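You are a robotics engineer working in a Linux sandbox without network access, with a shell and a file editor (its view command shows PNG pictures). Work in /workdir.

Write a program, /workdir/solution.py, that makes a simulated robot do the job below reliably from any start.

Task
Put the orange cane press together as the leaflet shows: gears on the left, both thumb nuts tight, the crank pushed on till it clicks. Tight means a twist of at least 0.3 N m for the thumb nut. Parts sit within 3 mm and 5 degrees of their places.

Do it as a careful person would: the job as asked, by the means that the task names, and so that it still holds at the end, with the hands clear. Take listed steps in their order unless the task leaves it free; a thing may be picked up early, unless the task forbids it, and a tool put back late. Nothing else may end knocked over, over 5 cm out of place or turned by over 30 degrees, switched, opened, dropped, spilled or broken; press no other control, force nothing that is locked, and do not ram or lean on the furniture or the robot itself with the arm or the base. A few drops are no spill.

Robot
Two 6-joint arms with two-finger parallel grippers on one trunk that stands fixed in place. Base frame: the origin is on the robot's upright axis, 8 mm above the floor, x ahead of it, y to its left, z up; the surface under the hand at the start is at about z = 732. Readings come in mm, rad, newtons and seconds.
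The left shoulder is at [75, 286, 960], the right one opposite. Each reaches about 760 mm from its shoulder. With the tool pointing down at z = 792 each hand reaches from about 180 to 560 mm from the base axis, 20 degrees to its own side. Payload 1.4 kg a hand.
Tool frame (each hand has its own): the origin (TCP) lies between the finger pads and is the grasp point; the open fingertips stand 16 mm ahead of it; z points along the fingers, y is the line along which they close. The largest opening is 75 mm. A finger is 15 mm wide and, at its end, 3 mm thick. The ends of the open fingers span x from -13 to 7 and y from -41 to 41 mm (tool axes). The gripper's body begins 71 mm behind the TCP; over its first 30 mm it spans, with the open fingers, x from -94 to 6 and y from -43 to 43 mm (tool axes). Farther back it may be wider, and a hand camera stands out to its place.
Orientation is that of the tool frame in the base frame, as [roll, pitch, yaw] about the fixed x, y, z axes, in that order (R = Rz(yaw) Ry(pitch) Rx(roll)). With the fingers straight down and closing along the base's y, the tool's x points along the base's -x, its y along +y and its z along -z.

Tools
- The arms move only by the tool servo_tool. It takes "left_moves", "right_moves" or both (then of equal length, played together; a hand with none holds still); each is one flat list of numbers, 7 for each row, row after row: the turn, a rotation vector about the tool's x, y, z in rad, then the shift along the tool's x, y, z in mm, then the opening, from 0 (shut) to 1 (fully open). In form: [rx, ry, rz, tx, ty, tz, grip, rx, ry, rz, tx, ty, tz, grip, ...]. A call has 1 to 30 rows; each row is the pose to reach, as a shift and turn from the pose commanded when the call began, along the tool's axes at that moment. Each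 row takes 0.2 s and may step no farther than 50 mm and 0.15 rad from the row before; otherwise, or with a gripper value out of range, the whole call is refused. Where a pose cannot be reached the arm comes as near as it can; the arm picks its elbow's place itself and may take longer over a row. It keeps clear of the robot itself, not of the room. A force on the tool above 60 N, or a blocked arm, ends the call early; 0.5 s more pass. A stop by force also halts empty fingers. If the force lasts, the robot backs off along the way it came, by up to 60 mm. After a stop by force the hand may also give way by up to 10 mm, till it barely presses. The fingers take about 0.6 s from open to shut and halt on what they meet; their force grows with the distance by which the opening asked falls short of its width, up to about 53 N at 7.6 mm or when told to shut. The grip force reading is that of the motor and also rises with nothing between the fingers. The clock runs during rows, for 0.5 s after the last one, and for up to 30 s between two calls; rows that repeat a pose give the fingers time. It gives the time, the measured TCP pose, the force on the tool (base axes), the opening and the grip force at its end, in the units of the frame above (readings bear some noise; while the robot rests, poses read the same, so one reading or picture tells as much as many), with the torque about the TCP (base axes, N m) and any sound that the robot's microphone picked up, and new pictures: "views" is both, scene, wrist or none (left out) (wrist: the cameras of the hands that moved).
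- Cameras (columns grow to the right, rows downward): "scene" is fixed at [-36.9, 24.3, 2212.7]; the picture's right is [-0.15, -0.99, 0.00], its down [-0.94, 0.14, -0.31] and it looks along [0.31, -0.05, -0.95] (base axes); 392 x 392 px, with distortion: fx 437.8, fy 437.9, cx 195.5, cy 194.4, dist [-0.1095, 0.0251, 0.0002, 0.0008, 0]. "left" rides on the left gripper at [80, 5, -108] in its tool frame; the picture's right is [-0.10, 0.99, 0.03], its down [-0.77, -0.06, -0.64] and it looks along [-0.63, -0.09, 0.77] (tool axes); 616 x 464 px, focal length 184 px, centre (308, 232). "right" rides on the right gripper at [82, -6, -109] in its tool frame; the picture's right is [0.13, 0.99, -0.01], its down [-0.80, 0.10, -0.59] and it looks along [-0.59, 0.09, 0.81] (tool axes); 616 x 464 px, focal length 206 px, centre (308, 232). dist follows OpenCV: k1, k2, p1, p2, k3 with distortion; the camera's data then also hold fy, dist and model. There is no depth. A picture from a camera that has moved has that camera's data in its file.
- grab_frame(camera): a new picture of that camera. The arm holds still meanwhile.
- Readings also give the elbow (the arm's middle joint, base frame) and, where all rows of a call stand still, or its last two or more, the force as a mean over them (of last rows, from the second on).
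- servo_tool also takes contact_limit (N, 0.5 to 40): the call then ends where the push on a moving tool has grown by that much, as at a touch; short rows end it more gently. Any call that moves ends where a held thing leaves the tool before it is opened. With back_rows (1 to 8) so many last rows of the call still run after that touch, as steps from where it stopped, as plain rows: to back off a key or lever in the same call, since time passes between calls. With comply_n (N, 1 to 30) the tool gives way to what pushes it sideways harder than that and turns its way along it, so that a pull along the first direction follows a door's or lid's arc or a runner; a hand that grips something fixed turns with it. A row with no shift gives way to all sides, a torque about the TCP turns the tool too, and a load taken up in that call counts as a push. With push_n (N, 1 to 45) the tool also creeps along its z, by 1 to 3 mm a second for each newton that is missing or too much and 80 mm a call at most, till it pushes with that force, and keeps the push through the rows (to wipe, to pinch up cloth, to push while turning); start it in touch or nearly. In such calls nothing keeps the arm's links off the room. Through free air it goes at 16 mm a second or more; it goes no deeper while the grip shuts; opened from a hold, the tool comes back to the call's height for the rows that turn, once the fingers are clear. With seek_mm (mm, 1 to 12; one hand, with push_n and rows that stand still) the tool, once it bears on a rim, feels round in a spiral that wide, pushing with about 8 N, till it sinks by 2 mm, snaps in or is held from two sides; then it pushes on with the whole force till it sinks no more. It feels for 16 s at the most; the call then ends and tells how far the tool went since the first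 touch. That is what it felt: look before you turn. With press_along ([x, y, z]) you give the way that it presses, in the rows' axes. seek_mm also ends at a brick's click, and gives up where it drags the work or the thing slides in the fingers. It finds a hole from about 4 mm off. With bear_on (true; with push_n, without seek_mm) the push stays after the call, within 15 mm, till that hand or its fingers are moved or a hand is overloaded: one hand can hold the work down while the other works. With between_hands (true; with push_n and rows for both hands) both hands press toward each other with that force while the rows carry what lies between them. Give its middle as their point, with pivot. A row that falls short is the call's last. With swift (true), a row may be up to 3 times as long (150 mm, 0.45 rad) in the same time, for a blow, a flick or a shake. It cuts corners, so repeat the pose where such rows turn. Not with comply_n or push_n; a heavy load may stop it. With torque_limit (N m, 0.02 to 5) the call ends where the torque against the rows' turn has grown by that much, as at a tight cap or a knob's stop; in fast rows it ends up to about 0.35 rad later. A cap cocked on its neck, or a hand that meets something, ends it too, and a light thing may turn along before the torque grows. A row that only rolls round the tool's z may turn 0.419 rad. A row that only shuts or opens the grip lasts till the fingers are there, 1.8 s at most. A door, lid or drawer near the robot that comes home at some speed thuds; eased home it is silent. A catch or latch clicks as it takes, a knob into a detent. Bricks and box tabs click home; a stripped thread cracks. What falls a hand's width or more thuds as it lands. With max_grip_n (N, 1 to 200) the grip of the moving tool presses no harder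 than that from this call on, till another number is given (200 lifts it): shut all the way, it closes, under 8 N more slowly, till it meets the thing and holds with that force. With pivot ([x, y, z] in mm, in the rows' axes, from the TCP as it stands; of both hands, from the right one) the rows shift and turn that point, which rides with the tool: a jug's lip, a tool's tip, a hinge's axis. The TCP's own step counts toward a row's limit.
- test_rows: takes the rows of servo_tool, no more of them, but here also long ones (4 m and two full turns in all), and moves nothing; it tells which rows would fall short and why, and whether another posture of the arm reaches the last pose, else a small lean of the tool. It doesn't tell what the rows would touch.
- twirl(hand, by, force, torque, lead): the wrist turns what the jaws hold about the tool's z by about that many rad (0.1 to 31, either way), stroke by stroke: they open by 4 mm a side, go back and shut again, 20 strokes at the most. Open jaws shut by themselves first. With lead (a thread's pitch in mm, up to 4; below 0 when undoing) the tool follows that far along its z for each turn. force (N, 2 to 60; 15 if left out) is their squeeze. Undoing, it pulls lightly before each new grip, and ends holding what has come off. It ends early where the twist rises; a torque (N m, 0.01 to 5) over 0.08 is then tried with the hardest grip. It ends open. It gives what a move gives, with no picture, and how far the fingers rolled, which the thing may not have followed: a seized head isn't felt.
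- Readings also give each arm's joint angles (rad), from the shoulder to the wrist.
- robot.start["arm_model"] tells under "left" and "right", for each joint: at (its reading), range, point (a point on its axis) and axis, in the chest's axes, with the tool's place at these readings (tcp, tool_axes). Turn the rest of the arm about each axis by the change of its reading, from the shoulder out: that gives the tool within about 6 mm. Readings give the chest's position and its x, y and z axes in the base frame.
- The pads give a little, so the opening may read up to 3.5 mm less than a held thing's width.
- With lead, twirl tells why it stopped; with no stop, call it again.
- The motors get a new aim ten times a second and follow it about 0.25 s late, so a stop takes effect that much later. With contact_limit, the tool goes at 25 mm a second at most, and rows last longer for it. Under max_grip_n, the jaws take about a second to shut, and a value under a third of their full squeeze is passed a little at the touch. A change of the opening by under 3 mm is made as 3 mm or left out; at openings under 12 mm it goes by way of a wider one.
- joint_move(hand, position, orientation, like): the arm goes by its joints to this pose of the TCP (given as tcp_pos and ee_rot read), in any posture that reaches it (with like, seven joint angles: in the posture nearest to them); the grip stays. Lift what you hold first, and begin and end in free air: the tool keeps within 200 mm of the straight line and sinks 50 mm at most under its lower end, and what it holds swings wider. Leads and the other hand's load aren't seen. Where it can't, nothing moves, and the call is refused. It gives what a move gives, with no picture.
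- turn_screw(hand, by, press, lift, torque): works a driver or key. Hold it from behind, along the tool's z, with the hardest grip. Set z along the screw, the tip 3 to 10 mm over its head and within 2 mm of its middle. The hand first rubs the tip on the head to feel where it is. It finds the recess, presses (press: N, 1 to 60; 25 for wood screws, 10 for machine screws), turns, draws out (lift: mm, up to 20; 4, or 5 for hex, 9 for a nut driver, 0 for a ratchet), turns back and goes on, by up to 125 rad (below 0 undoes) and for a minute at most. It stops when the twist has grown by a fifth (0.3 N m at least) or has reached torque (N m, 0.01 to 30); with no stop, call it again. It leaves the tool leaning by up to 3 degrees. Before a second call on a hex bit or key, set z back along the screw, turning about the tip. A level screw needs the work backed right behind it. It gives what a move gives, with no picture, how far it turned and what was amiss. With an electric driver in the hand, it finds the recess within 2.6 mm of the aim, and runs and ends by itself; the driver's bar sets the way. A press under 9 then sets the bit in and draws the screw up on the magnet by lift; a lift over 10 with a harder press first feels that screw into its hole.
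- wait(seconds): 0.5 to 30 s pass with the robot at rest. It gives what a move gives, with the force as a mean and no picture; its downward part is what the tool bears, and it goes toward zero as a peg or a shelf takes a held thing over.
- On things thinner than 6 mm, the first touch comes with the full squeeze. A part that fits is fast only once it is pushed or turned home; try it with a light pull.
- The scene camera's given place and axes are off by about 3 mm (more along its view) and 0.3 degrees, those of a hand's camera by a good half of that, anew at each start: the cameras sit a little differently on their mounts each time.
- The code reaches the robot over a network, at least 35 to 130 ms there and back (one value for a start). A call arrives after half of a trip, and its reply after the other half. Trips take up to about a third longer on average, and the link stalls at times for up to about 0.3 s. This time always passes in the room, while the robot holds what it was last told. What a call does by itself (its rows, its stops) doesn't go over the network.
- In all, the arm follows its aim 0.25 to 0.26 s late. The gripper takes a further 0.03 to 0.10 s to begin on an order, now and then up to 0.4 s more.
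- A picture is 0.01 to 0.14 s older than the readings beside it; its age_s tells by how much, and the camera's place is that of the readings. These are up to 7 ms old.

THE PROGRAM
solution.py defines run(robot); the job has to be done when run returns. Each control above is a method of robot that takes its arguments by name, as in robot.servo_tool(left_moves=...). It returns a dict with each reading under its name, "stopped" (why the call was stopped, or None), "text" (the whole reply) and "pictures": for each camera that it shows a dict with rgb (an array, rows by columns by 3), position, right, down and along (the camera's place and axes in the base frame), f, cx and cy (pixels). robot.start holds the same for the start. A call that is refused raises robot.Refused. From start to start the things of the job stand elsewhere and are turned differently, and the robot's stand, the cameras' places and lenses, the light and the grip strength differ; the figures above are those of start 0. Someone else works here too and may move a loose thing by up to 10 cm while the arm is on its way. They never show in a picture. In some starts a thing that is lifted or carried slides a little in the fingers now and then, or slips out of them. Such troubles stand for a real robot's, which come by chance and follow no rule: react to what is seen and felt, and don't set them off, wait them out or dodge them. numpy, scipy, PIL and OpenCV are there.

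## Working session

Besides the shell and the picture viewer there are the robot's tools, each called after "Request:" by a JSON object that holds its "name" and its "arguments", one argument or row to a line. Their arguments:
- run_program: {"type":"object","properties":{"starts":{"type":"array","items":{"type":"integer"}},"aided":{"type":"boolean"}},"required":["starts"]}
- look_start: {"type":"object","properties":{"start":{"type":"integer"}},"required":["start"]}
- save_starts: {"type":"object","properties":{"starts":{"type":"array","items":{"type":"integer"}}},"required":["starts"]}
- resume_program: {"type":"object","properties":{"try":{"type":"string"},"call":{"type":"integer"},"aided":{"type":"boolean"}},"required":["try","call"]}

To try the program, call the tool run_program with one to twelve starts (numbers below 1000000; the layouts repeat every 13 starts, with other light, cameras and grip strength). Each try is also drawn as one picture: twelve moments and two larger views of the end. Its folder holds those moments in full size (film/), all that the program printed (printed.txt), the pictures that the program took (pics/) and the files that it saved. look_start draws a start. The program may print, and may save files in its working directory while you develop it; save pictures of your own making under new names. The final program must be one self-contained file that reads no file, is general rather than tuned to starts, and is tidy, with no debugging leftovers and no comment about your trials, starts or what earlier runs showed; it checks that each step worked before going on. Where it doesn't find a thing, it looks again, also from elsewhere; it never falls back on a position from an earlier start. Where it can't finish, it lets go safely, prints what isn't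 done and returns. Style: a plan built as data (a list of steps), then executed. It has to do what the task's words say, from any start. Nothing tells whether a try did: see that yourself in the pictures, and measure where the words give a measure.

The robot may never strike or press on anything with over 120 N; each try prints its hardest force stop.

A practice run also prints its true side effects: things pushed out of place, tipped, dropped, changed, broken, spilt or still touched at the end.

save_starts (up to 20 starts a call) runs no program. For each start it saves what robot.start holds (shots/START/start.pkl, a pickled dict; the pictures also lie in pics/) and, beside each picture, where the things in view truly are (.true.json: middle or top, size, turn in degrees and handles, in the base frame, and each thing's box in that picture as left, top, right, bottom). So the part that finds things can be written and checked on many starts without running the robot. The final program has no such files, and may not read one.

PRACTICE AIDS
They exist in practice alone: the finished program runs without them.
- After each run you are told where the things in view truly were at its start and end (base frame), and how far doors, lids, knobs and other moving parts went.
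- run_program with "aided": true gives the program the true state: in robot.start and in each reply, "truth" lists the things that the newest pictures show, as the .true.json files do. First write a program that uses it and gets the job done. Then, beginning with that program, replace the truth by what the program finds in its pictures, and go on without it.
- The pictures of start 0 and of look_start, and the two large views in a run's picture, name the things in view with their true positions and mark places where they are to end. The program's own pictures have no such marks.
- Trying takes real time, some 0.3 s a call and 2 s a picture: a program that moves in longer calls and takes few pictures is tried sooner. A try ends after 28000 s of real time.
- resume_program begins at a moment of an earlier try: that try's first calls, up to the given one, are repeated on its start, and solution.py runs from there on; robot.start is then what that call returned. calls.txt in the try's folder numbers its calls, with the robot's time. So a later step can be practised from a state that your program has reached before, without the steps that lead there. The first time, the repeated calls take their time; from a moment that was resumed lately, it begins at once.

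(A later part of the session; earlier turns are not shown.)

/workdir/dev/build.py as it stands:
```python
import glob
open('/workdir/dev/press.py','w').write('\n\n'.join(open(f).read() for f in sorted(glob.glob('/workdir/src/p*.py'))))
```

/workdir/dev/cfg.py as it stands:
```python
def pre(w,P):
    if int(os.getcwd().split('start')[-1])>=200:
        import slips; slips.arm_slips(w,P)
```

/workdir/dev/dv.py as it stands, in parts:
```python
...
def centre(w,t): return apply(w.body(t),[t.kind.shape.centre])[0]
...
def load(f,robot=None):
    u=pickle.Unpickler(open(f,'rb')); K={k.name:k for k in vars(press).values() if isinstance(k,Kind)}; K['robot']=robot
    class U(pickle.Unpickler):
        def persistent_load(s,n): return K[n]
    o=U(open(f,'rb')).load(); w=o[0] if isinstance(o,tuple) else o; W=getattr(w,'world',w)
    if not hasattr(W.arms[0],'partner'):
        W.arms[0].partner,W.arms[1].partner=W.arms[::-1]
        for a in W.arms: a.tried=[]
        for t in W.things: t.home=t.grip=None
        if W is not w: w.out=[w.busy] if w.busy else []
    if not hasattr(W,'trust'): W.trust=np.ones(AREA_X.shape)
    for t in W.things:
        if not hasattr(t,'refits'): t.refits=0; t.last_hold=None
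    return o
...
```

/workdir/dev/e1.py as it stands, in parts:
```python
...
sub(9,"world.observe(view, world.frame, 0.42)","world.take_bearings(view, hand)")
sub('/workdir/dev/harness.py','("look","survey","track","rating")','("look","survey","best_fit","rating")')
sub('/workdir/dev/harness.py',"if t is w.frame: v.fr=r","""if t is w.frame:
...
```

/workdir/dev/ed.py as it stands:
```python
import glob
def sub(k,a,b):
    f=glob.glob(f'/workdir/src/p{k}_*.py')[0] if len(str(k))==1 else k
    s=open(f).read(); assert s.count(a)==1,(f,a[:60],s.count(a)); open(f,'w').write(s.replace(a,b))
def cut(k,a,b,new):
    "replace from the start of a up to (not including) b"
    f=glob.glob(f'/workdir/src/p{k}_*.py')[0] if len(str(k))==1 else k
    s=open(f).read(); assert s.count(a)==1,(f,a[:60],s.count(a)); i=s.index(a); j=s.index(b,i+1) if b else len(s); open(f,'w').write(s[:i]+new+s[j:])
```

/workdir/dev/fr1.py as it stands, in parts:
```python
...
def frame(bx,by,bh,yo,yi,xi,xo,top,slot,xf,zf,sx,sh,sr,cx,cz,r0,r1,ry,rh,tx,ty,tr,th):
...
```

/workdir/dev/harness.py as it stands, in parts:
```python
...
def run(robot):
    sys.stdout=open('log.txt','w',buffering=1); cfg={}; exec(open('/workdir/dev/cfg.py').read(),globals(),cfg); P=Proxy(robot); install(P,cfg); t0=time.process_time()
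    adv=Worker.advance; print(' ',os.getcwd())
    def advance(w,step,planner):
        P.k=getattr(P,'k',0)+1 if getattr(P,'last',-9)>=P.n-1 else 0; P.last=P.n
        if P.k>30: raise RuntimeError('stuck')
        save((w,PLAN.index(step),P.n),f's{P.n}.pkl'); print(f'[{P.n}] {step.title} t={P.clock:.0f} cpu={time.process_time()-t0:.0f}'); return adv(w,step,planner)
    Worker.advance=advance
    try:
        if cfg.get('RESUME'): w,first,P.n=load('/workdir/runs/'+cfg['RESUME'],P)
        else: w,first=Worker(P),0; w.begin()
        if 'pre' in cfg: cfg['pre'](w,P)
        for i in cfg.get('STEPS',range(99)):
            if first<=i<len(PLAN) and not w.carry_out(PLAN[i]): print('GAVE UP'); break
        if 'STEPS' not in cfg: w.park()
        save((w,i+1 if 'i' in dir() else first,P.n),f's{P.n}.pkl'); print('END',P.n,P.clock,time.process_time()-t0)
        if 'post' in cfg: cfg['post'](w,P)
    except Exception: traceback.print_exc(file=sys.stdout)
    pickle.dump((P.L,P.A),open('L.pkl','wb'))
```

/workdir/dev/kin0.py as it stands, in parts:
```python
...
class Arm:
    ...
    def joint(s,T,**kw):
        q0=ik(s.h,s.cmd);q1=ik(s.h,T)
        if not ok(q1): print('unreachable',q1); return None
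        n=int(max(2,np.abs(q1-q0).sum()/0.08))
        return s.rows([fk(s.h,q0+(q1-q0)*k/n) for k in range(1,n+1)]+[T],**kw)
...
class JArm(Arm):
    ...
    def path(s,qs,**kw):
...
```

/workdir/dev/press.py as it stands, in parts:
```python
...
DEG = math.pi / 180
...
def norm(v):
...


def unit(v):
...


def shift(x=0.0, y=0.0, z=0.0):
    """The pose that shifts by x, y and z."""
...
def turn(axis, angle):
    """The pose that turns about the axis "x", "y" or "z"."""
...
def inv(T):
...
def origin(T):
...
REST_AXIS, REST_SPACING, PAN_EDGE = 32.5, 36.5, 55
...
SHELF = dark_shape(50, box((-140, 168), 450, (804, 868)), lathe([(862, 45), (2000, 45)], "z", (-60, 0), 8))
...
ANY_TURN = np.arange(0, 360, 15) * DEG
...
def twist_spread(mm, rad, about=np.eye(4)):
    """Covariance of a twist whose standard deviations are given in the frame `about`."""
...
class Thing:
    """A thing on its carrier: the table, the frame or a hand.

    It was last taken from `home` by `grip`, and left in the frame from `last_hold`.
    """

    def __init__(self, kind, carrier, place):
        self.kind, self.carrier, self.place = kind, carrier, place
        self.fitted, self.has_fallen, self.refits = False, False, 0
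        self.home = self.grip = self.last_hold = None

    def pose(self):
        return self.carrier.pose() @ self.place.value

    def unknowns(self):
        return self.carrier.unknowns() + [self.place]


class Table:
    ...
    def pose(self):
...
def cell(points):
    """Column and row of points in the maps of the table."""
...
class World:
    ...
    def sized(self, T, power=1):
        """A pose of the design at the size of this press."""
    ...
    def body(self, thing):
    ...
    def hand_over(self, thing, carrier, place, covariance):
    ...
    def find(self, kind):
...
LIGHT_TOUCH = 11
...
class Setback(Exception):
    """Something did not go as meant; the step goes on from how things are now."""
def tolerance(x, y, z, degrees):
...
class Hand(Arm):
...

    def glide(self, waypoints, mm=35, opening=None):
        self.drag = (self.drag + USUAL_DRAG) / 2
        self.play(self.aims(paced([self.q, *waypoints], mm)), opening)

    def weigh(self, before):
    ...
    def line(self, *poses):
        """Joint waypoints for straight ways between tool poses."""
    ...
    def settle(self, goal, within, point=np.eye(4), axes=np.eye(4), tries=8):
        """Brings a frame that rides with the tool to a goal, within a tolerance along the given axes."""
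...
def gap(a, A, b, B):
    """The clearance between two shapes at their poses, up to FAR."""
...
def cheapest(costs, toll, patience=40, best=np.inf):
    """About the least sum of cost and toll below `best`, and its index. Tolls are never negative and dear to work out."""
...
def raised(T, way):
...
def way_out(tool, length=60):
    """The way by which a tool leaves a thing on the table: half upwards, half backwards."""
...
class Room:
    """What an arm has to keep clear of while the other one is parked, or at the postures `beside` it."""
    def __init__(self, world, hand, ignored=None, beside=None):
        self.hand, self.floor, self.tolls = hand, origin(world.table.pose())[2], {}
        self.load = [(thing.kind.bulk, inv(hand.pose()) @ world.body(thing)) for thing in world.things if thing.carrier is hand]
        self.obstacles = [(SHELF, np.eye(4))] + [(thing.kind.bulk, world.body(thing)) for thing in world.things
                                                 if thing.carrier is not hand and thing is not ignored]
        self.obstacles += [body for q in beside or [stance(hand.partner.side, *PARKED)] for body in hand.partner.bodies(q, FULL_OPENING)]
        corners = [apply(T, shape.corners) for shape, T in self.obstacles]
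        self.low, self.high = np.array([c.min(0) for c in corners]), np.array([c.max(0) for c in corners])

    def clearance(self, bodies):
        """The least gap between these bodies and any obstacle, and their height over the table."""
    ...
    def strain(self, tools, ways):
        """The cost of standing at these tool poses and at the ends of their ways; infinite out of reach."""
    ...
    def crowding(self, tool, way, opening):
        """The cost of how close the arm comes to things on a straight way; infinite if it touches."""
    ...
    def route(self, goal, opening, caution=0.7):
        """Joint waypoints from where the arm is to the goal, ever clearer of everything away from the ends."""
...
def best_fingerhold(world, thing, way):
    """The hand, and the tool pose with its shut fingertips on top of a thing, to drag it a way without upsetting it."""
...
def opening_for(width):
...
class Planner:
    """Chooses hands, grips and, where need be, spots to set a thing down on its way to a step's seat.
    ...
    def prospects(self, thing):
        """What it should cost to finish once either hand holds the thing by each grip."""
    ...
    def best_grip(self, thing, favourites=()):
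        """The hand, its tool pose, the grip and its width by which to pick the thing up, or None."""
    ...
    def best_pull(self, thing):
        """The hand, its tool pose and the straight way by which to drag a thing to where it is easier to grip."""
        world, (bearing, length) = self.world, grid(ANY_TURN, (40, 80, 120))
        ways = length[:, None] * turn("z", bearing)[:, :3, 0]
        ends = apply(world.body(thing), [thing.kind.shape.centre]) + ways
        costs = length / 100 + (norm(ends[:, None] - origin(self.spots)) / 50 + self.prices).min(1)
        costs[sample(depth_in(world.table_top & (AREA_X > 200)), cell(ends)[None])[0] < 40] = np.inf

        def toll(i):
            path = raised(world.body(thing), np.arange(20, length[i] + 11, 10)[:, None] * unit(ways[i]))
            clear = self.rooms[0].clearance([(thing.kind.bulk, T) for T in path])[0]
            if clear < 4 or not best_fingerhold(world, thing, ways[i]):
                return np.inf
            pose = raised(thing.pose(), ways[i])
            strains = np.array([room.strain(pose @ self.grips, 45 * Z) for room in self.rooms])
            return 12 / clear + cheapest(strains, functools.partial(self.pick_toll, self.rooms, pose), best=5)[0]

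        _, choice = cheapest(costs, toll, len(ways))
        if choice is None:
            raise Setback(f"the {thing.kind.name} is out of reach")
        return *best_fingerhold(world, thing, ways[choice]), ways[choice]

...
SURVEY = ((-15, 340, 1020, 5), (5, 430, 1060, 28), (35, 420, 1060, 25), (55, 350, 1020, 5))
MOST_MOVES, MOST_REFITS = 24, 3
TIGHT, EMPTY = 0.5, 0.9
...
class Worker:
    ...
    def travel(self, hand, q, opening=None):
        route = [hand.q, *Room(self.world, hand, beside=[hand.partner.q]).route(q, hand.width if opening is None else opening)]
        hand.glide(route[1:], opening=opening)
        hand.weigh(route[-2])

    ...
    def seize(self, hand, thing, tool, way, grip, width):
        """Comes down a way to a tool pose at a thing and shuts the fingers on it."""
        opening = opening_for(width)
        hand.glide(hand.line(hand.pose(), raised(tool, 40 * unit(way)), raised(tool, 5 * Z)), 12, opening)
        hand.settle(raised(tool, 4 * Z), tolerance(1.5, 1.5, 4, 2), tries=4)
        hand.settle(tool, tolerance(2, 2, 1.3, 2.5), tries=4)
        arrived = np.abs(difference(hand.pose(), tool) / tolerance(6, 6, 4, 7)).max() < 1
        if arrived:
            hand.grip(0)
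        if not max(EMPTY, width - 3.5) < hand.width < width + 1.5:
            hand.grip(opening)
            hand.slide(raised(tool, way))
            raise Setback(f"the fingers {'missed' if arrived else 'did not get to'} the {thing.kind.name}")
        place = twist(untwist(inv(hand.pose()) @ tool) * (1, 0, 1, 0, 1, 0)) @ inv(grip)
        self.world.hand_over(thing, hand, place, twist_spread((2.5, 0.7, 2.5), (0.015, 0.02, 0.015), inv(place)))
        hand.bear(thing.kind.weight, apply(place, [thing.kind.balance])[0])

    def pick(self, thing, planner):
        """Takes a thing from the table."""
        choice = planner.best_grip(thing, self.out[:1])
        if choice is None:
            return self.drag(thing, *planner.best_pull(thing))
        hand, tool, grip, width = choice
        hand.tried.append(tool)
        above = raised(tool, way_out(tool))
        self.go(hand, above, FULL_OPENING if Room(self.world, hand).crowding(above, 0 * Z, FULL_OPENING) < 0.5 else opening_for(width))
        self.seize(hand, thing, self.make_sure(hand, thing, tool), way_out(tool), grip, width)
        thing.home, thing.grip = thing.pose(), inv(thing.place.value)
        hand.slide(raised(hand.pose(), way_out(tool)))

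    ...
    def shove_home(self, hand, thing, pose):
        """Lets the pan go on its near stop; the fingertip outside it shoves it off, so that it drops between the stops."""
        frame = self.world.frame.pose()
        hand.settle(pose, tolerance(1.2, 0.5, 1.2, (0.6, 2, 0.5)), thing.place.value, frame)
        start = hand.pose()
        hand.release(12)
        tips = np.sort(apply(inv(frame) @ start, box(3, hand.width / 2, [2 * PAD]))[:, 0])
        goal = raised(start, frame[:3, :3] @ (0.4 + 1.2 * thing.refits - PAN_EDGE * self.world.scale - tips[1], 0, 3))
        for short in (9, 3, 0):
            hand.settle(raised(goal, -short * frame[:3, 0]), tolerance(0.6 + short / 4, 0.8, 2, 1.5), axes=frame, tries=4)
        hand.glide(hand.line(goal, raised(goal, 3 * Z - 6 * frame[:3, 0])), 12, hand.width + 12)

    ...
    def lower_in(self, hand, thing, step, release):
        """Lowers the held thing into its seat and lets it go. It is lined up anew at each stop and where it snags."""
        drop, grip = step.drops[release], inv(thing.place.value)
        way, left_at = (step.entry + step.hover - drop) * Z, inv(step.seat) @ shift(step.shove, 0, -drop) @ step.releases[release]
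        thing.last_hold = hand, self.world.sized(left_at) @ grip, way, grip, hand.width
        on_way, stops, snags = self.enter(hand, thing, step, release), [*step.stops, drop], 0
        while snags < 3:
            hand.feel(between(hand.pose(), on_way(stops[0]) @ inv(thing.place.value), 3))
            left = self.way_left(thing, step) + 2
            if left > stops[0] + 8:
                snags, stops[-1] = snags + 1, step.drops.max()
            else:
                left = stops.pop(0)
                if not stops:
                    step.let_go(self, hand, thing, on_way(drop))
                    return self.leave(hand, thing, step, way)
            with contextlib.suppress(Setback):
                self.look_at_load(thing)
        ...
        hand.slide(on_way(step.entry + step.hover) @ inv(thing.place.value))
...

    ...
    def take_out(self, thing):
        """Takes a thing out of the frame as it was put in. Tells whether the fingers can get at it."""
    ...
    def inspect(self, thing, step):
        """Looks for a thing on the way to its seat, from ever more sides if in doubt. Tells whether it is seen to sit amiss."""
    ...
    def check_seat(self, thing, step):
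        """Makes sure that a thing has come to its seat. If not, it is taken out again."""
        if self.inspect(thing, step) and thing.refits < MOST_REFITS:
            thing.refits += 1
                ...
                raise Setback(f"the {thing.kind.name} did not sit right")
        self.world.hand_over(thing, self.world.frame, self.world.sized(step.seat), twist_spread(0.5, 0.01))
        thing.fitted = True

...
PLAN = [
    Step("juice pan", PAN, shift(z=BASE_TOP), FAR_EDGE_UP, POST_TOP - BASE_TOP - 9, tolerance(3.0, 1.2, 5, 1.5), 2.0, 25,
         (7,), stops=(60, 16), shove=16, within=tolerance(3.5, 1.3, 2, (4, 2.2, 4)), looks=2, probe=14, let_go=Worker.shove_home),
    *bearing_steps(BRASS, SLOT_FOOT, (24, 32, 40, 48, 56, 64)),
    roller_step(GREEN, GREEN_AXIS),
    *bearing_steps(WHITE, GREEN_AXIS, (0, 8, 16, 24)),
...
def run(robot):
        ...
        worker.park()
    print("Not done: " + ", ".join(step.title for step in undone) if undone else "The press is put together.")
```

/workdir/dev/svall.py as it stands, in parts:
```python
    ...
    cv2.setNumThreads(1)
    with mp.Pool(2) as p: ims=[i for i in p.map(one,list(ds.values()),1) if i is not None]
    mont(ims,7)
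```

```bash
cd /workdir && cat > dev/e.py <<'E'
from ed import *
sub(5,'''    It was last taken from `home` by `grip`, and left in the frame from `last_hold`.
''','''    It was last taken from `home` by `grip`, and left in the frame from `last_hold`, going too far by `overshoot`.
''')
sub(5,'''        self.fitted, self.has_fallen, self.refits = False, False, 0
''','''        self.fitted = self.amiss = self.has_fallen = False
        self.refits, self.overshoot = 0, 0.0
''')
sub(9,'MOST_MOVES, MOST_REFITS = 24, 3','MOST_MOVES, MOST_REFITS = 30, 5')
sub(9,'''        hand.glide(route[1:], opening=opening)
''','''        hand.glide(route[1:], 35 if hand.opening else 14, opening)
''')
sub(9,'''        thing.home, thing.grip = thing.pose(), inv(thing.place.value)
''','''        thing.home, thing.grip, thing.last_hold = thing.pose(), inv(thing.place.value), None
''')
sub(9,'''(0.4 + 1.2 * thing.refits - PAN_EDGE''','''(0.2 - thing.overshoot - PAN_EDGE''')
sub(9,'''        thing.last_hold = hand, self.world.sized(left_at) @ grip, way, grip, hand.width
''','''        thing.last_hold = thing.last_hold or (hand, self.world.sized(left_at) @ grip, way, grip, hand.width)
''')
cut(9,'''        if self.inspect(thing, step) and thing.refits''','''        self.world.hand_over(thing, self.world.frame, self.world.sized(step.seat), twist_spread(0.5''','''        thing.amiss = self.inspect(thing, step)
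        if thing.amiss and thing.refits < MOST_REFITS:
            thing.refits, too_far = thing.refits + 1, np.clip(thing.place.value[0, 3], -4, 4)
            if self.take_out(thing):
                thing.overshoot += 0.4 * too_far
                raise Setback(f"the {thing.kind.name} did not sit right")
''')
cut(9,'''        hand.glide(hand.line(hand.pose(), raised(tool, 40 * unit(way))''','''        arrived = ''','''        hand.glide(hand.line(hand.pose(), raised(tool, 40 * unit(way))), 12, opening)
        hand.glide(hand.line(hand.pose(), raised(tool, 5 * Z)), 4, contact_limit=1.5 * LIGHT_TOUCH)
        if norm(origin(hand.pose() - tool)) < 22:
            hand.settle(raised(tool, 4 * Z), tolerance(1.5, 1.5, 4, 2), tries=4)
            hand.settle(tool, tolerance(2, 2, 1.3, 2.5), tries=5)
''')
cut(9,'''    print("Not done: "''',None,'''    faults = [thing.kind.name for thing in worker.world.things if thing.fitted and thing.amiss] + [step.title for step in undone]
    print("Not done: " + ", ".join(faults) if faults else "The press is put together.")
''')
sub(7,'''    def glide(self, waypoints, mm=35, opening=None):''','''    def glide(self, waypoints, mm=35, opening=None, **limits):''')
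sub(7,'''mm)), opening)
''','''mm)), opening, **limits)
''')
sub(8,'''        self.obstacles = [(SHELF, np.eye(4))] + [(thing.kind.bulk, world.body(thing)) for thing in world.things
                                                 if thing.carrier is not hand and thing is not ignored]
''','''        self.obstacles = [(SHELF, shift(8, 0, 8))] + [(thing.kind.bulk, world.body(thing)) for thing in world.things
                                                      if thing.carrier is not hand and thing is not ignored]
''')
sub('dv.py','''        if not hasattr(t,'refits')''','''        if not hasattr(t,'amiss'): t.amiss=False; t.overshoot=0.
        if not hasattr(t,'refits')''')
E
cd dev && python3 e.py; cat /tmp/bash_jobs.1000/df63e92361cb/stdout | tail -n 3; cat /tmp/bash_jobs.1000/df63e92361cb/stderr; ps aux | grep svall | head; free -m
```

```text
044_start202 (the frame is not seen)  16   min white bearing 0.54
044_start203  16   min blue gear roller 0.59
044_start205  16   min blue gear roller 0.60
agent    12116  0.0  0.0   4320  2636 ?        S    23:13   0:00 grep svall
               total        used        free      shared  buff/cache   available
Mem:            3984        3918         137          13         105          66
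Swap:              0           0           0
```

```bash
cd /workdir/dev && kill -- -12048; sleep 1; python3 build.py; sed -i 's/mp.Pool(2)/mp.Pool(2,maxtasksperchild=1)/' svall.py && time python3 svall.py 04[34]; cat rnd.py | head -40; cat pl.py | head -30
```

```text
044_start156  16   min green gear roller 0.58
044_start159  16 ['black bearing[640. 297.]', 'brass bearing[698. 156.]', 'white bearing[520. 345.]', 'white bearing[412. 275.]']  min green gear roller 0.58
043_start161  16   min white bearing 0.43
043_start167  16   min white bearing 0.56
044_start173  16   min white bearing 0.55
044_start202 (the frame is not seen)  16   min white bearing 0.53
044_start203  16   min blue gear roller 0.59
044_start205  16   min blue gear roller 0.60
from dv import *
import copy
rng=np.random.default_rng(int(sys.argv[1])); N=int(sys.argv[2]); bad=[]; cnt={}
def staged(n,i):
    w=load(f'w{n}.pkl')
    for a in w.arms: a.q=stance(a.side,*PARKED)
    for st in PLAN[:i]:
        t=[t for t in w.find(st.kind) if not t.fitted][0]; t.carrier=w.frame; t.place.value=w.sized(st.seat); t.fitted=True
    return w,[t for t in w.find(PLAN[i].kind) if not t.fitted][0]
if __name__=='__main__':
  t0=time.time()
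  for k in range(N):
    n=rng.choice([0,1,2,3,4,5,7,8,9,10,12]); i=rng.choice([0,2,2,5,5,8,8,9,11,11,12]); w,t=staged(n,i)
    while True:
        t.place.value=shift(rng.uniform(205,760),rng.uniform(-450,450))@turn('z',rng.uniform(0,7))@w.sized(t.kind.rests[rng.integers(len(t.kind.rests))])
        c=centre(w,t); g=[gap(t.kind.bulk,w.body(t),o.kind.bulk,w.body(o))-(2 if o is w.frame else 14) for o in w.things if o is not t]
        if min(norm((c-arm_base(s))[:2]) for s in SIDES)<690 and min(g)>0 and apply(w.body(t),t.kind.bulk.corners)[:,0].min()>175 and sample(depth_in(w.table_top|(AREA_X<300)),cell(c)[None,None])[0,0]>25 and np.abs(apply(inv(w.frame.pose()),[c])[0,:2]/(72,100)).max()>1: break
    G,Wd,_=map(np.array,zip(*t.kind.grips)); tools=(t.pose()@turn('z',np.array(t.kind.turns)))[:,None]@w.sized(G); rooms=[Room(w,h) for h in w.arms]
    cost,ch=cheapest(np.array([r.strain(tools,way_out(tools)) for r in rooms]),lambda h,a,g:rooms[h].crowding(tools[a,g],way_out(tools[a,g]),opening_for(Wd[g]*w.scale)),1200)
    cnt[t.kind.name]=cnt.get(t.kind.name,0)+1
    if ch is None:
        f=apply(inv(w.frame.pose()),[c])[0]
        print(n,t.kind.name,c[:2].round(),'fr',f[:2].round(),'reach',round(min(norm((c-arm_base(s))[:2]) for s in SIDES)),'gap',round(min(g)),flush=True); bad.append((n,i,t.place.value))
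  print(cnt,time.time()-t0); pickle.dump(bad,open(f'bad{sys.argv[1]}.pkl','wb'))
from dv import *
for n in sys.argv[1:]:
    w=load(f'w{n}.pkl'); t0=time.time(); o=[]
    for a in w.arms: a.q=stance(a.side,*PARKED)
    for st in PLAN[:int(os.environ.get('N',99))]:
        p=Planner(w,st); t=[t for t in w.find(st.kind) if not t.fitted][0]; s=st.title.replace('left','L').replace('right','R')[:7]+':'
        for leg in range(4):
            try: c=p.best_grip(t)
            except Setback: s+=' NOSEAT'; break
            if c is None:
                s+=f' NOGRIP({origin(t.pose())[0]:.0f},{origin(t.pose())[1]:.0f})'
                try: way=p.best_pull(t)[2]; t.place.value=raised(t.place.value,way); s+=f'{way[:2].round()}'; continue
                except Setback: s+=' NOPULL'; break
            a=heading(inv(t.pose())@c[1]@inv(c[2]))/DEG
            if t.kind is not NUT and abs(a)>1: s+=f' TURN{a:.0f}'
            h,T,g,h.width=c; t.place.value=inv(w.table.pose())@T@inv(g); t.home=t.pose(); h.q=h.joints(t.pose()@g); t.carrier=h; t.place.value=inv(g); tl=lambda T:round(math.acos(min(1,-T[2,2]))/DEG)
            s+=f' {h.side[0]}[{p.seat_costs.min():.1f}]{tl(h.pose())}'
            try: k,T=p.best_place(t); seat=T is None; T=w.frame.pose()@w.sized(st.releases[k]) if seat else T[0]
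            except Setback: s+=' NOPLACE'; break
            finally: h.q=stance(h.side,*PARKED)
            s+=f'>{tl(T@g)}'
            if seat: s+=f'd{st.drops[k]:.0f}'; break
            t.carrier=w.table; t.place.value=inv(w.table.pose())@T
        t.carrier=w.frame; t.place.value=w.sized(st.seat); t.fitted=True; o.append(s)
    print(n,' | '.join(o),round(time.time()-t0),flush=True)
real	1m59.143s
user	3m45.883s
sys	0m1.710s
```

View /workdir/pics/m.png

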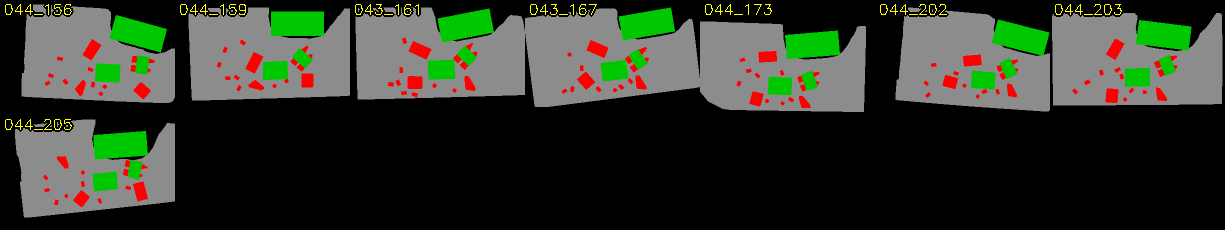

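```bash
cd /workdir/dev && (python3 pl.py 0 1 2 3 4 > a.txt 2>&1 & python3 pl.py 5 7 8 9 10 12 > b.txt 2>&1; wait); cat a.txt b.txt | tr '|' '\n' | grep -E "^[0-9]+ |NO|TURN|Error" | cut -c1-120 | tr '\n' '|'; echo; head -12 ../runs/044_start158/calls.txt | cut -c1-150; head -5 ../runs/044_start202/log.txt | cut -c1-200
```

```text
0 juice p: r[1.2]0>30d7 |1 juice p: r[1.2]45>55d7 | L white: TURN-14 r[1.9]15>15d24 |2 juice p: r[1.1]0>30d7 | top pla: NOGRIP(670,-71)[-31. 116.] r[0.4]50>50d0 |3 juice p: r[1.2]0>30d7 | L brass: TURN-14 l[4.1]35>35d64 |4 juice p: l[1.2]0>30d7 | R brass: TURN14 r[2.7]15>15d48 | L white: TURN14 l[1.1]20>20d24 |5 juice p: l[1.1]15>29d7 |7 juice p: r[1.2]0>30d7 | L white: TURN-14 r[1.1]0>0d8 |8 juice p: l[1.2]0>30d7 | L white: TURN-14 l[1.6]45>45d16 |9 juice p: l[1.2]15>29d7 | top pla: NOGRIP(668,41)[-60. 104.] l[0.6]50>50d0 |10 juice p: r[1.2]5>30d7 |12 juice p: r[1.1]0>30d7 | L white: TURN14 r[2.0]20>20d24 | top pla: NOGRIP(705,-16)[-104.   60.] l[0.3]45>45d0 |
1 0.8 s joint_move
2 6.5 s servo_tool
3 7.3 s joint_move
4 8.1 s joint_move
5 14.6 s servo_tool
6 16.2 s servo_tool
7 16.9 s joint_move
8 17.0 s grab_frame
9 20.7 s servo_tool
10 20.7 s grab_frame
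11 22.8 s servo_tool
12 22.9 s grab_frame
  /workdir/runs/044_start202
juice pan: the frame is not seen
  [29-50] survey scale 0.927 [ 396. -168.  733.] thumb[353 -19] thumb[ 267 -125] top p[553 -81] green[ 455 -385] blue [ 516 -358] juice[382  95] black[518 226] black[372 288] crank[ 356 -363] brass[45
[50] juice pan t=92 cpu=25
  [50-50] best_grip right at [382.  95. 733.] turn -0 tilt 0
```

```bash
cd /workdir/dev && ls ../runs/044_start202/s5[4-9]*.pkl ../runs/044_start203/s{8[0-9][0-9],9[3-6][0-9]}.pkl | xargs -n1 basename | tr '\n' ' '; cat > t13.py <<'E'
from dv import *
class R: Refused=Exception
for f in sys.argv[1:]:
    w,i,n=load('/workdir/runs/'+f.replace('_','_start')+'.pkl',R()); W=w.world; st=PLAN[i]
    t=min([t for t in W.find(st.kind) if not t.fitted],key=lambda p:norm(origin(p.pose()-W.frame.pose())))
    print(f,st.title,centre(W,t).round(),t.pose()[:3,:3].round(1).tolist(),{o.kind.name:round(g) for o in W.things if o is not t for g in [gap(t.kind.bulk,W.body(t),o.kind.bulk,W.body(o))] if g<25})
    p=Planner(W,st); held=p.prospects(t); print(' finite held',np.isfinite(held).sum(1),'seat',np.isfinite(p.seat_costs).sum(1))
    tools=(t.pose()@turn('z',np.array(t.kind.turns)))[:,None]@p.grips; rooms=[Room(W,h) for h in W.arms]; S=np.array([r.strain(tools,way_out(tools)) for r in rooms])
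    print(' reachable',np.isfinite(S).sum((1,2)),'& useful',np.isfinite(S+held[:,None]).sum((1,2)),'clear',cheapest(S,lambda h,a,g:rooms[h].crowding(tools[a,g],way_out(tools[a,g]),opening_for(p.widths[g])),1200))
    c=p.best_grip(t); print(' grip',c and (c[0].side,round(math.acos(-c[1][2,2])/DEG)))
    if not c:
        try: print(' pull',p.best_pull(t)[2])
        except Setback as e: print(e,[bool(best_fingerhold(W,t,40*turn('z',a)[:3,0])) for a in ANY_TURN[::3]])
E

```

```text
s549.pkl s570.pkl s589.pkl s59.pkl s813.pkl s837.pkl s858.pkl s879.pkl s898.pkl s935.pkl s956.pkl 
```

```bash
cd /workdir/dev && timeout 550 python3 t13.py 044_202/s549 044_203/s837 044_203/s935 2>&1 | cut -c1-250; python3 - <<'E'
import cv2,numpy as np,glob,os
def near(d,a,b): return [n for n in sorted(int(os.path.basename(f)[:-4]) for f in glob.glob(d+'*.png')) if a<=n<=b]
d='/workdir/runs/044_start202/raw/'; e='/workdir/runs/044_start203/raw/'
a=near(d,526,549); b=near(e,791,813); c=near(e,41,64)
ims=[cv2.imread(d+f'{a[4]}.png'),cv2.imread(e+f'{b[4]}.png'),cv2.imread(e+f'{c[1]}.png')]
cv2.imwrite('/workdir/pics/m.png',np.hstack([i[::-1,::-1][130:,60:560] for i in ims]))
E
```

```text
044_202/s549 left black bearing [382. -22. 753.] [[0.0, 0.9, 0.4], [0.0, 0.4, -0.9], [-1.0, 0.0, 0.0]] {'thumb nut': 4, 'white bearing': 0}
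 finite held [288 288] seat [30 60]
 reachable [ 65 172] & useful [ 65 172] clear (inf, None)
 grip None
the black bearing is out of reach [True, False, True, True, True, True, True, True]
044_203/s837 right white bearing [346. -16. 742.] [[-0.1, 0.0, -1.0], [-1.0, -0.0, 0.1], [-0.0, 1.0, 0.0]] {'frame': -12, 'juice pan': -3}
 finite held [254 256] seat [36 52]
 reachable [54 62] & useful [54 62] clear (inf, None)
 grip None
the white bearing is out of reach [True, True, True, True, True, True, True, True]
044_203/s935 blue gear roller [714. -43. 751.] [[0.9, 0.3, 0.0], [-0.3, 0.9, 0.0], [0.0, -0.0, 1.0]] {'leaflet': -31}
 finite held [322 322] seat [76 78]
 reachable [0 0] & useful [0 0] clear (inf, None)
 grip None
the blue gear roller is out of reach [False, True, True, True, True, True, False, False]
```

View /workdir/pics/m.png

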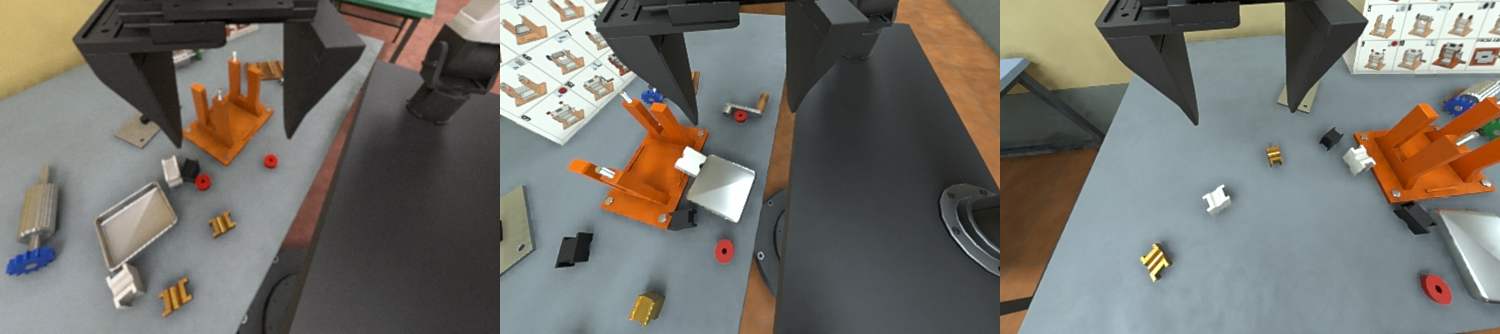

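```bash
cd /workdir && cat > dev/e.py <<'E'
from ed import *
cut(8,'''            path = raised(world.body(thing), np.arange(20''','''        _, choice = cheapest(costs, toll, len(ways))''','''            if not best_fingerhold(world, thing, ways[i]):
                return np.inf
            pose = raised(thing.pose(), ways[i])
            strains = np.array([room.strain(pose @ self.grips, 45 * Z) for room in self.rooms])
            return cheapest(strains, functools.partial(self.pick_toll, self.rooms, pose), best=5)[0]

''')
sub(8,'''cell(ends)[None])[0] < 40] = np.inf
''','''cell(ends)[None])[0] < 40] = np.inf
        for i in np.flatnonzero(np.isfinite(costs)):
            path = raised(world.body(thing), np.arange(20, length[i] + 11, 10)[:, None] * unit(ways[i]))
            clear = min(self.rooms[0].clearance([(thing.kind.bulk, T)])[0] for T in path)
            costs[i] += 12 / max(clear, 4) + 2 * max(4 - clear, 0)
''')
sub('harness.py',"print('END',P.n,P.clock,time.process_time()-t0)","print('END',P.n,P.clock,round(time.process_time()-t0),'MB',__import__('resource').getrusage(0).ru_maxrss//1024)")
sub('cfg.py','>=200','>=900')
E
cd dev && python3 e.py && python3 build.py && timeout 550 python3 t13.py 044_202/s549 044_203/s837 044_203/s935 2>&1 | grep "pull\|reach \|Error" | cut -c1-250; cat ../solution.py
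```

```text
 pull [ 28.28 -28.28   0.  ]
 pull [  -0. -120.    0.]
 pull [-120.    0.    0.]
import sys; sys.path.insert(0,'/workdir/dev')
from harness import run
```

Request:
{"name": "run_program", "arguments": {
  "starts": [209,213,214,217,218,219,220,210],
  "aided": true
}}

```text
start 209: the program ran to its end; ended at 2021 s after 975 calls; force stops 0; side effects: none; picture: runs/045_start209/film.png
truly, at the start (base frame, mm): juice pan middle [687.0, -39.0, 761.0], turned 59.0 degrees; brass bearing middle [438.0, -263.0, 760.0], turned 131.0 degrees; brass bearing middle [354.0, -107.0, 760.0], turned 117.0 degrees; white bearing middle [315.0, -192.0, 772.0], turned -103.0 degrees; white bearing middle [444.0, 3.0, 772.0], turned 156.0 degrees; black bearing middle [418.0, 110.0, 766.0], turned 58.0 degrees; black bearing middle [520.0, 134.0, 766.0], turned 23.0 degrees; green gear roller middle [510.0, -335.0, 783.0], turned -98.0 degrees; blue gear roller middle [585.0, -341.0, 783.0], turned -116.0 degrees; top plate middle [377.0, -363.0, 764.0], turned -143.0 degrees; thumb nut middle [426.0, 183.0, 758.0], turned 3.0 degrees; thumb nut middle [585.0, 121.0, 758.0], turned 59.0 degrees; press crank middle [326.0, 65.0, 761.0], turned 160.0 degrees; roller rest middle [547.0, -338.0, 759.0], turned -84.0 degrees; press leaflet middle [838.0, -381.0, 882.0], turned -70.0 degrees
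truly, at the end (base frame, mm): juice pan middle [476.0, -136.0, 772.0], turned 94.0 degrees; brass bearing middle [478.0, -192.0, 804.0], turned 94.0 degrees; brass bearing middle [471.0, -80.0, 804.0], turned 94.0 degrees; white bearing middle [479.0, -192.0, 837.0], turned -85.0 degrees; white bearing middle [471.0, -81.0, 837.0], turned 94.0 degrees; black bearing middle [471.0, -81.0, 875.0], turned -86.0 degrees; black bearing middle [478.0, -192.0, 875.0], turned -85.0 degrees; green gear roller middle [474.0, -131.0, 814.0], turned -176.0 degrees; blue gear roller middle [475.0, -141.0, 859.0], turned 4.0 degrees; top plate middle [473.0, -136.0, 907.0], turned 94.0 degrees; thumb nut middle [506.0, -190.0, 908.0], turned 91.0 degrees; thumb nut middle [443.0, -83.0, 908.0], turned -173.0 degrees; press crank middle [483.0, -255.0, 822.0], turned 5.0 degrees

start 213: the program ran to its end; ended at 2435 s after 1214 calls; force stops 0; side effects: none; picture: runs/045_start213/film.png
truly, at the start (base frame, mm): juice pan middle [380.0, 173.0, 756.0], turned 179.0 degrees; brass bearing middle [378.0, 307.0, 755.0], turned -67.0 degrees; brass bearing middle [283.0, 176.0, 755.0], turned 161.0 degrees; white bearing middle [367.0, 365.0, 768.0], turned 174.0 degrees; white bearing middle [711.0, 255.0, 768.0], turned -74.0 degrees; black bearing middle [478.0, 282.0, 761.0], turned 88.0 degrees; black bearing middle [297.0, 262.0, 761.0], turned 5.0 degrees; green gear roller middle [558.0, -261.0, 779.0], turned -43.0 degrees; blue gear roller middle [619.0, -219.0, 779.0], turned -48.0 degrees; top plate middle [636.0, 133.0, 759.0], turned 65.0 degrees; thumb nut middle [353.0, 18.0, 753.0], turned 94.0 degrees; thumb nut middle [315.0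, -142.0, 753.0], turned -105.0 degrees; press crank middle [370.0, -266.0, 756.0], turned 170.0 degrees; roller rest middle [588.0, -240.0, 753.0], turned -44.0 degrees; press leaflet middle [831.0, -233.0, 876.0], turned -79.0 degrees
truly, at the end (base frame, mm): juice pan middle [480.0, -40.0, 769.0], turned 90.0 degrees; brass bearing middle [482.0, -99.0, 803.0], turned -89.0 degrees; brass bearing middle [479.0, 22.0, 803.0], turned -89.0 degrees; white bearing middle [482.0, -99.0, 839.0], turned 91.0 degrees; white bearing middle [479.0, 22.0, 839.0], turned -89.0 degrees; black bearing middle [482.0, -99.0, 880.0], turned 92.0 degrees; black bearing middle [479.0, 22.0, 880.0], turned 91.0 degrees; green gear roller middle [480.0, -33.0, 814.0], turned -179.0 degrees; blue gear roller middle [480.0, -45.0, 862.0], turned 1.0 degrees; top plate middle [480.0, -39.0, 914.0], turned 91.0 degrees; thumb nut middle [449.0, 21.0, 916.0], turned -149.0 degrees; thumb nut middle [512.0, -99.0, 916.0], turned -36.0 degrees; press crank middle [484.0, -169.0, 823.0], turned 2.0 degrees

start 214: the program ran to its end; ended at 1972 s after 957 calls; force stops 0; side effects: none; picture: runs/045_start214/film.png
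truly, at the start (base frame, mm): juice pan middle [328.0, -7.0, 761.0], turned 1.0 degrees; brass bearing middle [438.0, -123.0, 760.0], turned 162.0 degrees; brass bearing middle [215.0, 49.0, 760.0], turned 63.0 degrees; white bearing middle [459.0, 190.0, 773.0], turned -150.0 degrees; white bearing middle [535.0, 99.0, 773.0], turned -27.0 degrees; black bearing middle [483.0, -219.0, 766.0], turned 139.0 degrees; black bearing middle [386.0, 227.0, 766.0], turned -26.0 degrees; green gear roller middle [672.0, -203.0, 784.0], turned -48.0 degrees; blue gear roller middle [733.0, -167.0, 784.0], turned -50.0 degrees; top plate middle [607.0, 241.0, 764.0], turned 101.0 degrees; thumb nut middle [237.0, 156.0, 758.0], turned -132.0 degrees; thumb nut middle [345.0, 326.0, 758.0], turned 88.0 degrees; press crank middle [579.0, -331.0, 761.0], turned -119.0 degrees; roller rest middle [702.0, -185.0, 758.0], turned -49.0 degrees
truly, at the end (base frame, mm): juice pan middle [513.0, -35.0, 774.0], turned -48.0 degrees; brass bearing middle [472.0, 7.0, 807.0], turned 133.0 degrees; brass bearing middle [553.0, -81.0, 807.0], turned -48.0 degrees; white bearing middle [552.0, -82.0, 843.0], turned 132.0 degrees; white bearing middle [472.0, 6.0, 843.0], turned -48.0 degrees; black bearing middle [472.0, 6.0, 884.0], turned 133.0 degrees; black bearing middle [552.0, -82.0, 884.0], turned -48.0 degrees; green gear roller middle [507.0, -32.0, 819.0], turned -138.0 degrees; blue gear roller middle [516.0, -42.0, 866.0], turned 42.0 degrees; top plate middle [512.0, -37.0, 918.0], turned 132.0 degrees; thumb nut middle [450.0, -13.0, 919.0], turned 7.0 degrees; thumb nut middle [574.0, -61.0, 919.0], turned 28.0 degrees; press crank middle [599.0, -133.0, 827.0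], turned -142.0 degrees

start 217: the program ran to its end; ended at 2208 s after 1196 calls; force stops 0; side effects: none; picture: runs/045_start217/film.png
truly, at the start (base frame, mm): juice pan middle [426.0, 135.0, 742.0], turned -93.0 degrees; brass bearing middle [416.0, -86.0, 741.0], turned 40.0 degrees; brass bearing middle [420.0, -186.0, 741.0], turned 77.0 degrees; white bearing middle [347.0, 337.0, 753.0], turned -119.0 degrees; white bearing middle [565.0, 142.0, 753.0], turned -179.0 degrees; black bearing middle [405.0, 265.0, 747.0], turned -167.0 degrees; black bearing middle [346.0, 240.0, 747.0], turned 87.0 degrees; green gear roller middle [524.0, -278.0, 763.0], turned -87.0 degrees; blue gear roller middle [599.0, -283.0, 763.0], turned -84.0 degrees; top plate middle [676.0, 46.0, 745.0], turned 104.0 degrees; thumb nut middle [385.0, -12.0, 739.0], turned 175.0 degrees; thumb nut middle [437.0, 410.0, 739.0], turned -91.0 degrees; press crank middle [392.0, -310.0, 742.0], turned 172.0 degrees; roller rest middle [562.0, -280.0, 739.0], turned -84.0 degrees; press leaflet middle [779.0, -452.0, 863.0], turned -90.0 degrees
truly, at the end (base frame, mm): juice pan middle [517.0, -73.0, 754.0], turned -87.0 degrees; brass bearing middle [511.0, -16.0, 786.0], turned 94.0 degrees; brass bearing middle [520.0, -130.0, 786.0], turned 94.0 degrees; white bearing middle [520.0, -130.0, 820.0], turned 94.0 degrees; white bearing middle [511.0, -16.0, 820.0], turned -86.0 degrees; black bearing middle [511.0, -16.0, 859.0], turned -86.0 degrees; green gear roller middle [516.0, -68.0, 797.0], turned -176.0 degrees; blue gear roller middle [516.0, -79.0, 842.0], turned 4.0 degrees; top plate middle [516.0, -74.0, 891.0], turned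 93.0 degrees; thumb nut middle [483.0, -18.0, 894.0], turned 141.0 degrees; thumb nut middle [548.0, -128.0, 893.0], turned -36.0 degrees; press crank middle [526.0, -195.0, 805.0], turned 7.0 degrees

start 218: the program ran to its end; ended at 2222 s after 1102 calls; force stops 0; side effects: none; picture: runs/045_start218/film.png
truly, at the start (base frame, mm): juice pan middle [362.0, 50.0, 760.0], turned -130.0 degrees; brass bearing middle [346.0, -97.0, 759.0], turned -71.0 degrees; brass bearing middle [450.0, -324.0, 759.0], turned -16.0 degrees; white bearing middle [479.0, 38.0, 771.0], turned -81.0 degrees; white bearing middle [529.0, 335.0, 771.0], turned 131.0 degrees; black bearing middle [331.0, 247.0, 765.0], turned 82.0 degrees; black bearing middle [428.0, 323.0, 765.0], turned 17.0 degrees; green gear roller middle [561.0, -361.0, 783.0], turned -111.0 degrees; blue gear roller middle [627.0, -389.0, 783.0], turned -102.0 degrees; top plate middle [421.0, -423.0, 763.0], turned 15.0 degrees; thumb nut middle [571.0, 39.0, 757.0], turned -25.0 degrees; thumb nut middle [381.0, 170.0, 757.0], turned -74.0 degrees; press crank middle [651.0, 202.0, 760.0], turned 1.0 degrees; roller rest middle [594.0, -375.0, 759.0], turned -101.0 degrees; press leaflet middle [789.0, -262.0, 882.0], turned -85.0 degrees
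truly, at the end (base frame, mm): juice pan middle [501.0, -139.0, 772.0], turned -81.0 degrees; brass bearing middle [494.0, -86.0, 803.0], turned -83.0 degrees; brass bearing middle [507.0, -195.0, 803.0], turned -83.0 degrees; white bearing middle [494.0, -85.0, 835.0], turned -83.0 degrees; white bearing middle [507.0, -195.0, 835.0], turned -83.0 degrees; black bearing middle [494.0, -85.0, 874.0], turned 97.0 degrees; black bearing middle [507.0, -194.0, 874.0], turned -84.0 degrees; green gear roller middle [500.0, -134.0, 813.0], turned -173.0 degrees; blue gear roller middle [501.0, -146.0, 857.0], turned 7.0 degrees; top plate middle [502.0, -140.0, 905.0], turned 96.0 degrees; thumb nut middle [467.0, -89.0, 906.0], turned 98.0 degrees; thumb nut middle [534.0, -192.0, 906.0], turned -93.0 degrees; press crank middle [514.0, -258.0, 821.0], turned -174.0 degrees

start 219: the program ran to its end; ended at 1856 s after 880 calls; force stops 0; side effects: none; picture: runs/045_start219/film.png
truly, at the start (base frame, mm): juice pan middle [393.0, 209.0, 756.0], turned 131.0 degrees; brass bearing middle [387.0, -149.0, 755.0], turned 133.0 degrees; brass bearing middle [341.0, -75.0, 755.0], turned -46.0 degrees; white bearing middle [311.0, 384.0, 768.0], turned -151.0 degrees; white bearing middle [496.0, 243.0, 768.0], turned -91.0 degrees; black bearing middle [324.0, 108.0, 761.0], turned 124.0 degrees; black bearing middle [327.0, 320.0, 761.0], turned -104.0 degrees; green gear roller middle [525.0, -228.0, 777.0], turned -89.0 degrees; blue gear roller middle [601.0, -201.0, 777.0], turned -142.0 degrees; top plate middle [648.0, 114.0, 759.0], turned -113.0 degrees; thumb nut middle [605.0, 341.0, 753.0], turned 28.0 degrees; thumb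 nut middle [316.0, -24.0, 753.0], turned -99.0 degrees; press crank middle [376.0, -234.0, 756.0], turned 173.0 degrees; roller rest middle [561.0, -211.0, 753.0], turned -55.0 degrees; press leaflet middle [843.0, -285.0, 877.0], turned -81.0 degrees
truly, at the end (base frame, mm): juice pan middle [474.0, -21.0, 769.0], turned 95.0 degrees; brass bearing middle [480.0, -80.0, 802.0], turned 97.0 degrees; brass bearing middle [466.0, 39.0, 802.0], turned -83.0 degrees; white bearing middle [479.0, -80.0, 837.0], turned 97.0 degrees; white bearing middle [466.0, 38.0, 837.0], turned -84.0 degrees; black bearing middle [466.0, 38.0, 878.0], turned 96.0 degrees; green gear roller middle [471.0, -14.0, 813.0], turned -173.0 degrees; blue gear roller middle [473.0, -28.0, 861.0], turned 6.0 degrees; top plate middle [471.0, -20.0, 912.0], turned -83.0 degrees; thumb nut middle [509.0, -76.0, 914.0], turned -46.0 degrees; thumb nut middle [436.0, 35.0, 914.0], turned 121.0 degrees; press crank middle [487.0, -149.0, 822.0], turned 10.0 degrees

start 220: the program ran to its end; ended at 1545 s after 724 calls; force stops 0; side effects: none; picture: runs/045_start220/film.png
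truly, at the start (base frame, mm): juice pan middle [290.0, -346.0, 743.0], turned 78.0 degrees; brass bearing middle [306.0, -183.0, 742.0], turned 15.0 degrees; brass bearing middle [491.0, 55.0, 742.0], turned 93.0 degrees; white bearing middle [314.0, 219.0, 754.0], turned -26.0 degrees; white bearing middle [540.0, -80.0, 754.0], turned 25.0 degrees; black bearing middle [448.0, 204.0, 748.0], turned 130.0 degrees; black bearing middle [393.0, 249.0, 748.0], turned 15.0 degrees; green gear roller middle [530.0, -293.0, 764.0], turned -93.0 degrees; blue gear roller middle [600.0, -310.0, 764.0], turned -97.0 degrees; top plate middle [709.0, -6.0, 746.0], turned 166.0 degrees; thumb nut middle [320.0, -47.0, 739.0], turned -32.0 degrees; thumb nut middle [534.0, 302.0, 739.0], turned 135.0 degrees; press crank middle [351.0, 99.0, 743.0], turned -165.0 degrees
truly, at the end (base frame, mm): juice pan middle [438.0, -99.0, 755.0], turned -93.0 degrees; brass bearing middle [441.0, -41.0, 789.0], turned -93.0 degrees; brass bearing middle [434.0, -160.0, 789.0], turned 87.0 degrees; white bearing middle [435.0, -160.0, 824.0], turned -93.0 degrees; white bearing middle [441.0, -40.0, 824.0], turned 87.0 degrees; black bearing middle [441.0, -40.0, 865.0], turned 87.0 degrees; green gear roller middle [438.0, -94.0, 800.0], turned 177.0 degrees; blue gear roller middle [437.0, -109.0, 847.0], turned -3.0 degrees; top plate middle [438.0, -99.0, 899.0], turned 88.0 degrees; thumb nut middle [411.0, -39.0, 900.0], turned 26.0 degrees; thumb nut middle [464.0, -161.0, 900.0], turned -70.0 degrees; press crank middle [432.0, -231.0, 808.0], turned -2.0 degrees

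start 210: the program ran to its end; ended at 1782 s after 821 calls; force stops 0; side effects: none; picture: runs/045_start210/film.png
truly, at the start (base frame, mm): juice pan middle [382.0, -407.0, 744.0], turned -108.0 degrees; brass bearing middle [415.0, -296.0, 743.0], turned 163.0 degrees; brass bearing middle [495.0, 137.0, 743.0], turned 4.0 degrees; white bearing middle [374.0, 272.0, 756.0], turned -101.0 degrees; white bearing middle [528.0, 73.0, 756.0], turned -174.0 degrees; black bearing middle [348.0, -71.0, 749.0], turned -141.0 degrees; black bearing middle [564.0, 244.0, 749.0], turned 117.0 degrees; green gear roller middle [534.0, -355.0, 765.0], turned -161.0 degrees; blue gear roller middle [605.0, -374.0, 765.0], turned -160.0 degrees; top plate middle [672.0, -69.0, 747.0], turned 17.0 degrees; thumb nut middle [403.0, -140.0, 741.0], turned 49.0 degrees; thumb nut middle [392.0, 197.0, 741.0], turned -55.0 degrees; press crank middle [383.0, 66.0, 744.0], turned 33.0 degrees
truly, at the end (base frame, mm): juice pan middle [498.0, -152.0, 757.0], turned -96.0 degrees; brass bearing middle [489.0, -211.0, 791.0], turned -97.0 degrees; white bearing middle [490.0, -211.0, 826.0], turned -96.0 degrees; black bearing middle [490.0, -211.0, 867.0], turned 84.0 degrees; green gear roller middle [497.0, -143.0, 802.0], turned 174.0 degrees; blue gear roller middle [496.0, -157.0, 850.0], turned -6.0 degrees; top plate middle [495.0, -151.0, 901.0], turned 84.0 degrees; thumb nut middle [472.0, -88.0, 903.0], turned -14.0 degrees; thumb nut middle [519.0, -214.0, 903.0], turned 155.0 degrees; press crank middle [483.0, -280.0, 810.0], turned -5.0 degrees
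```

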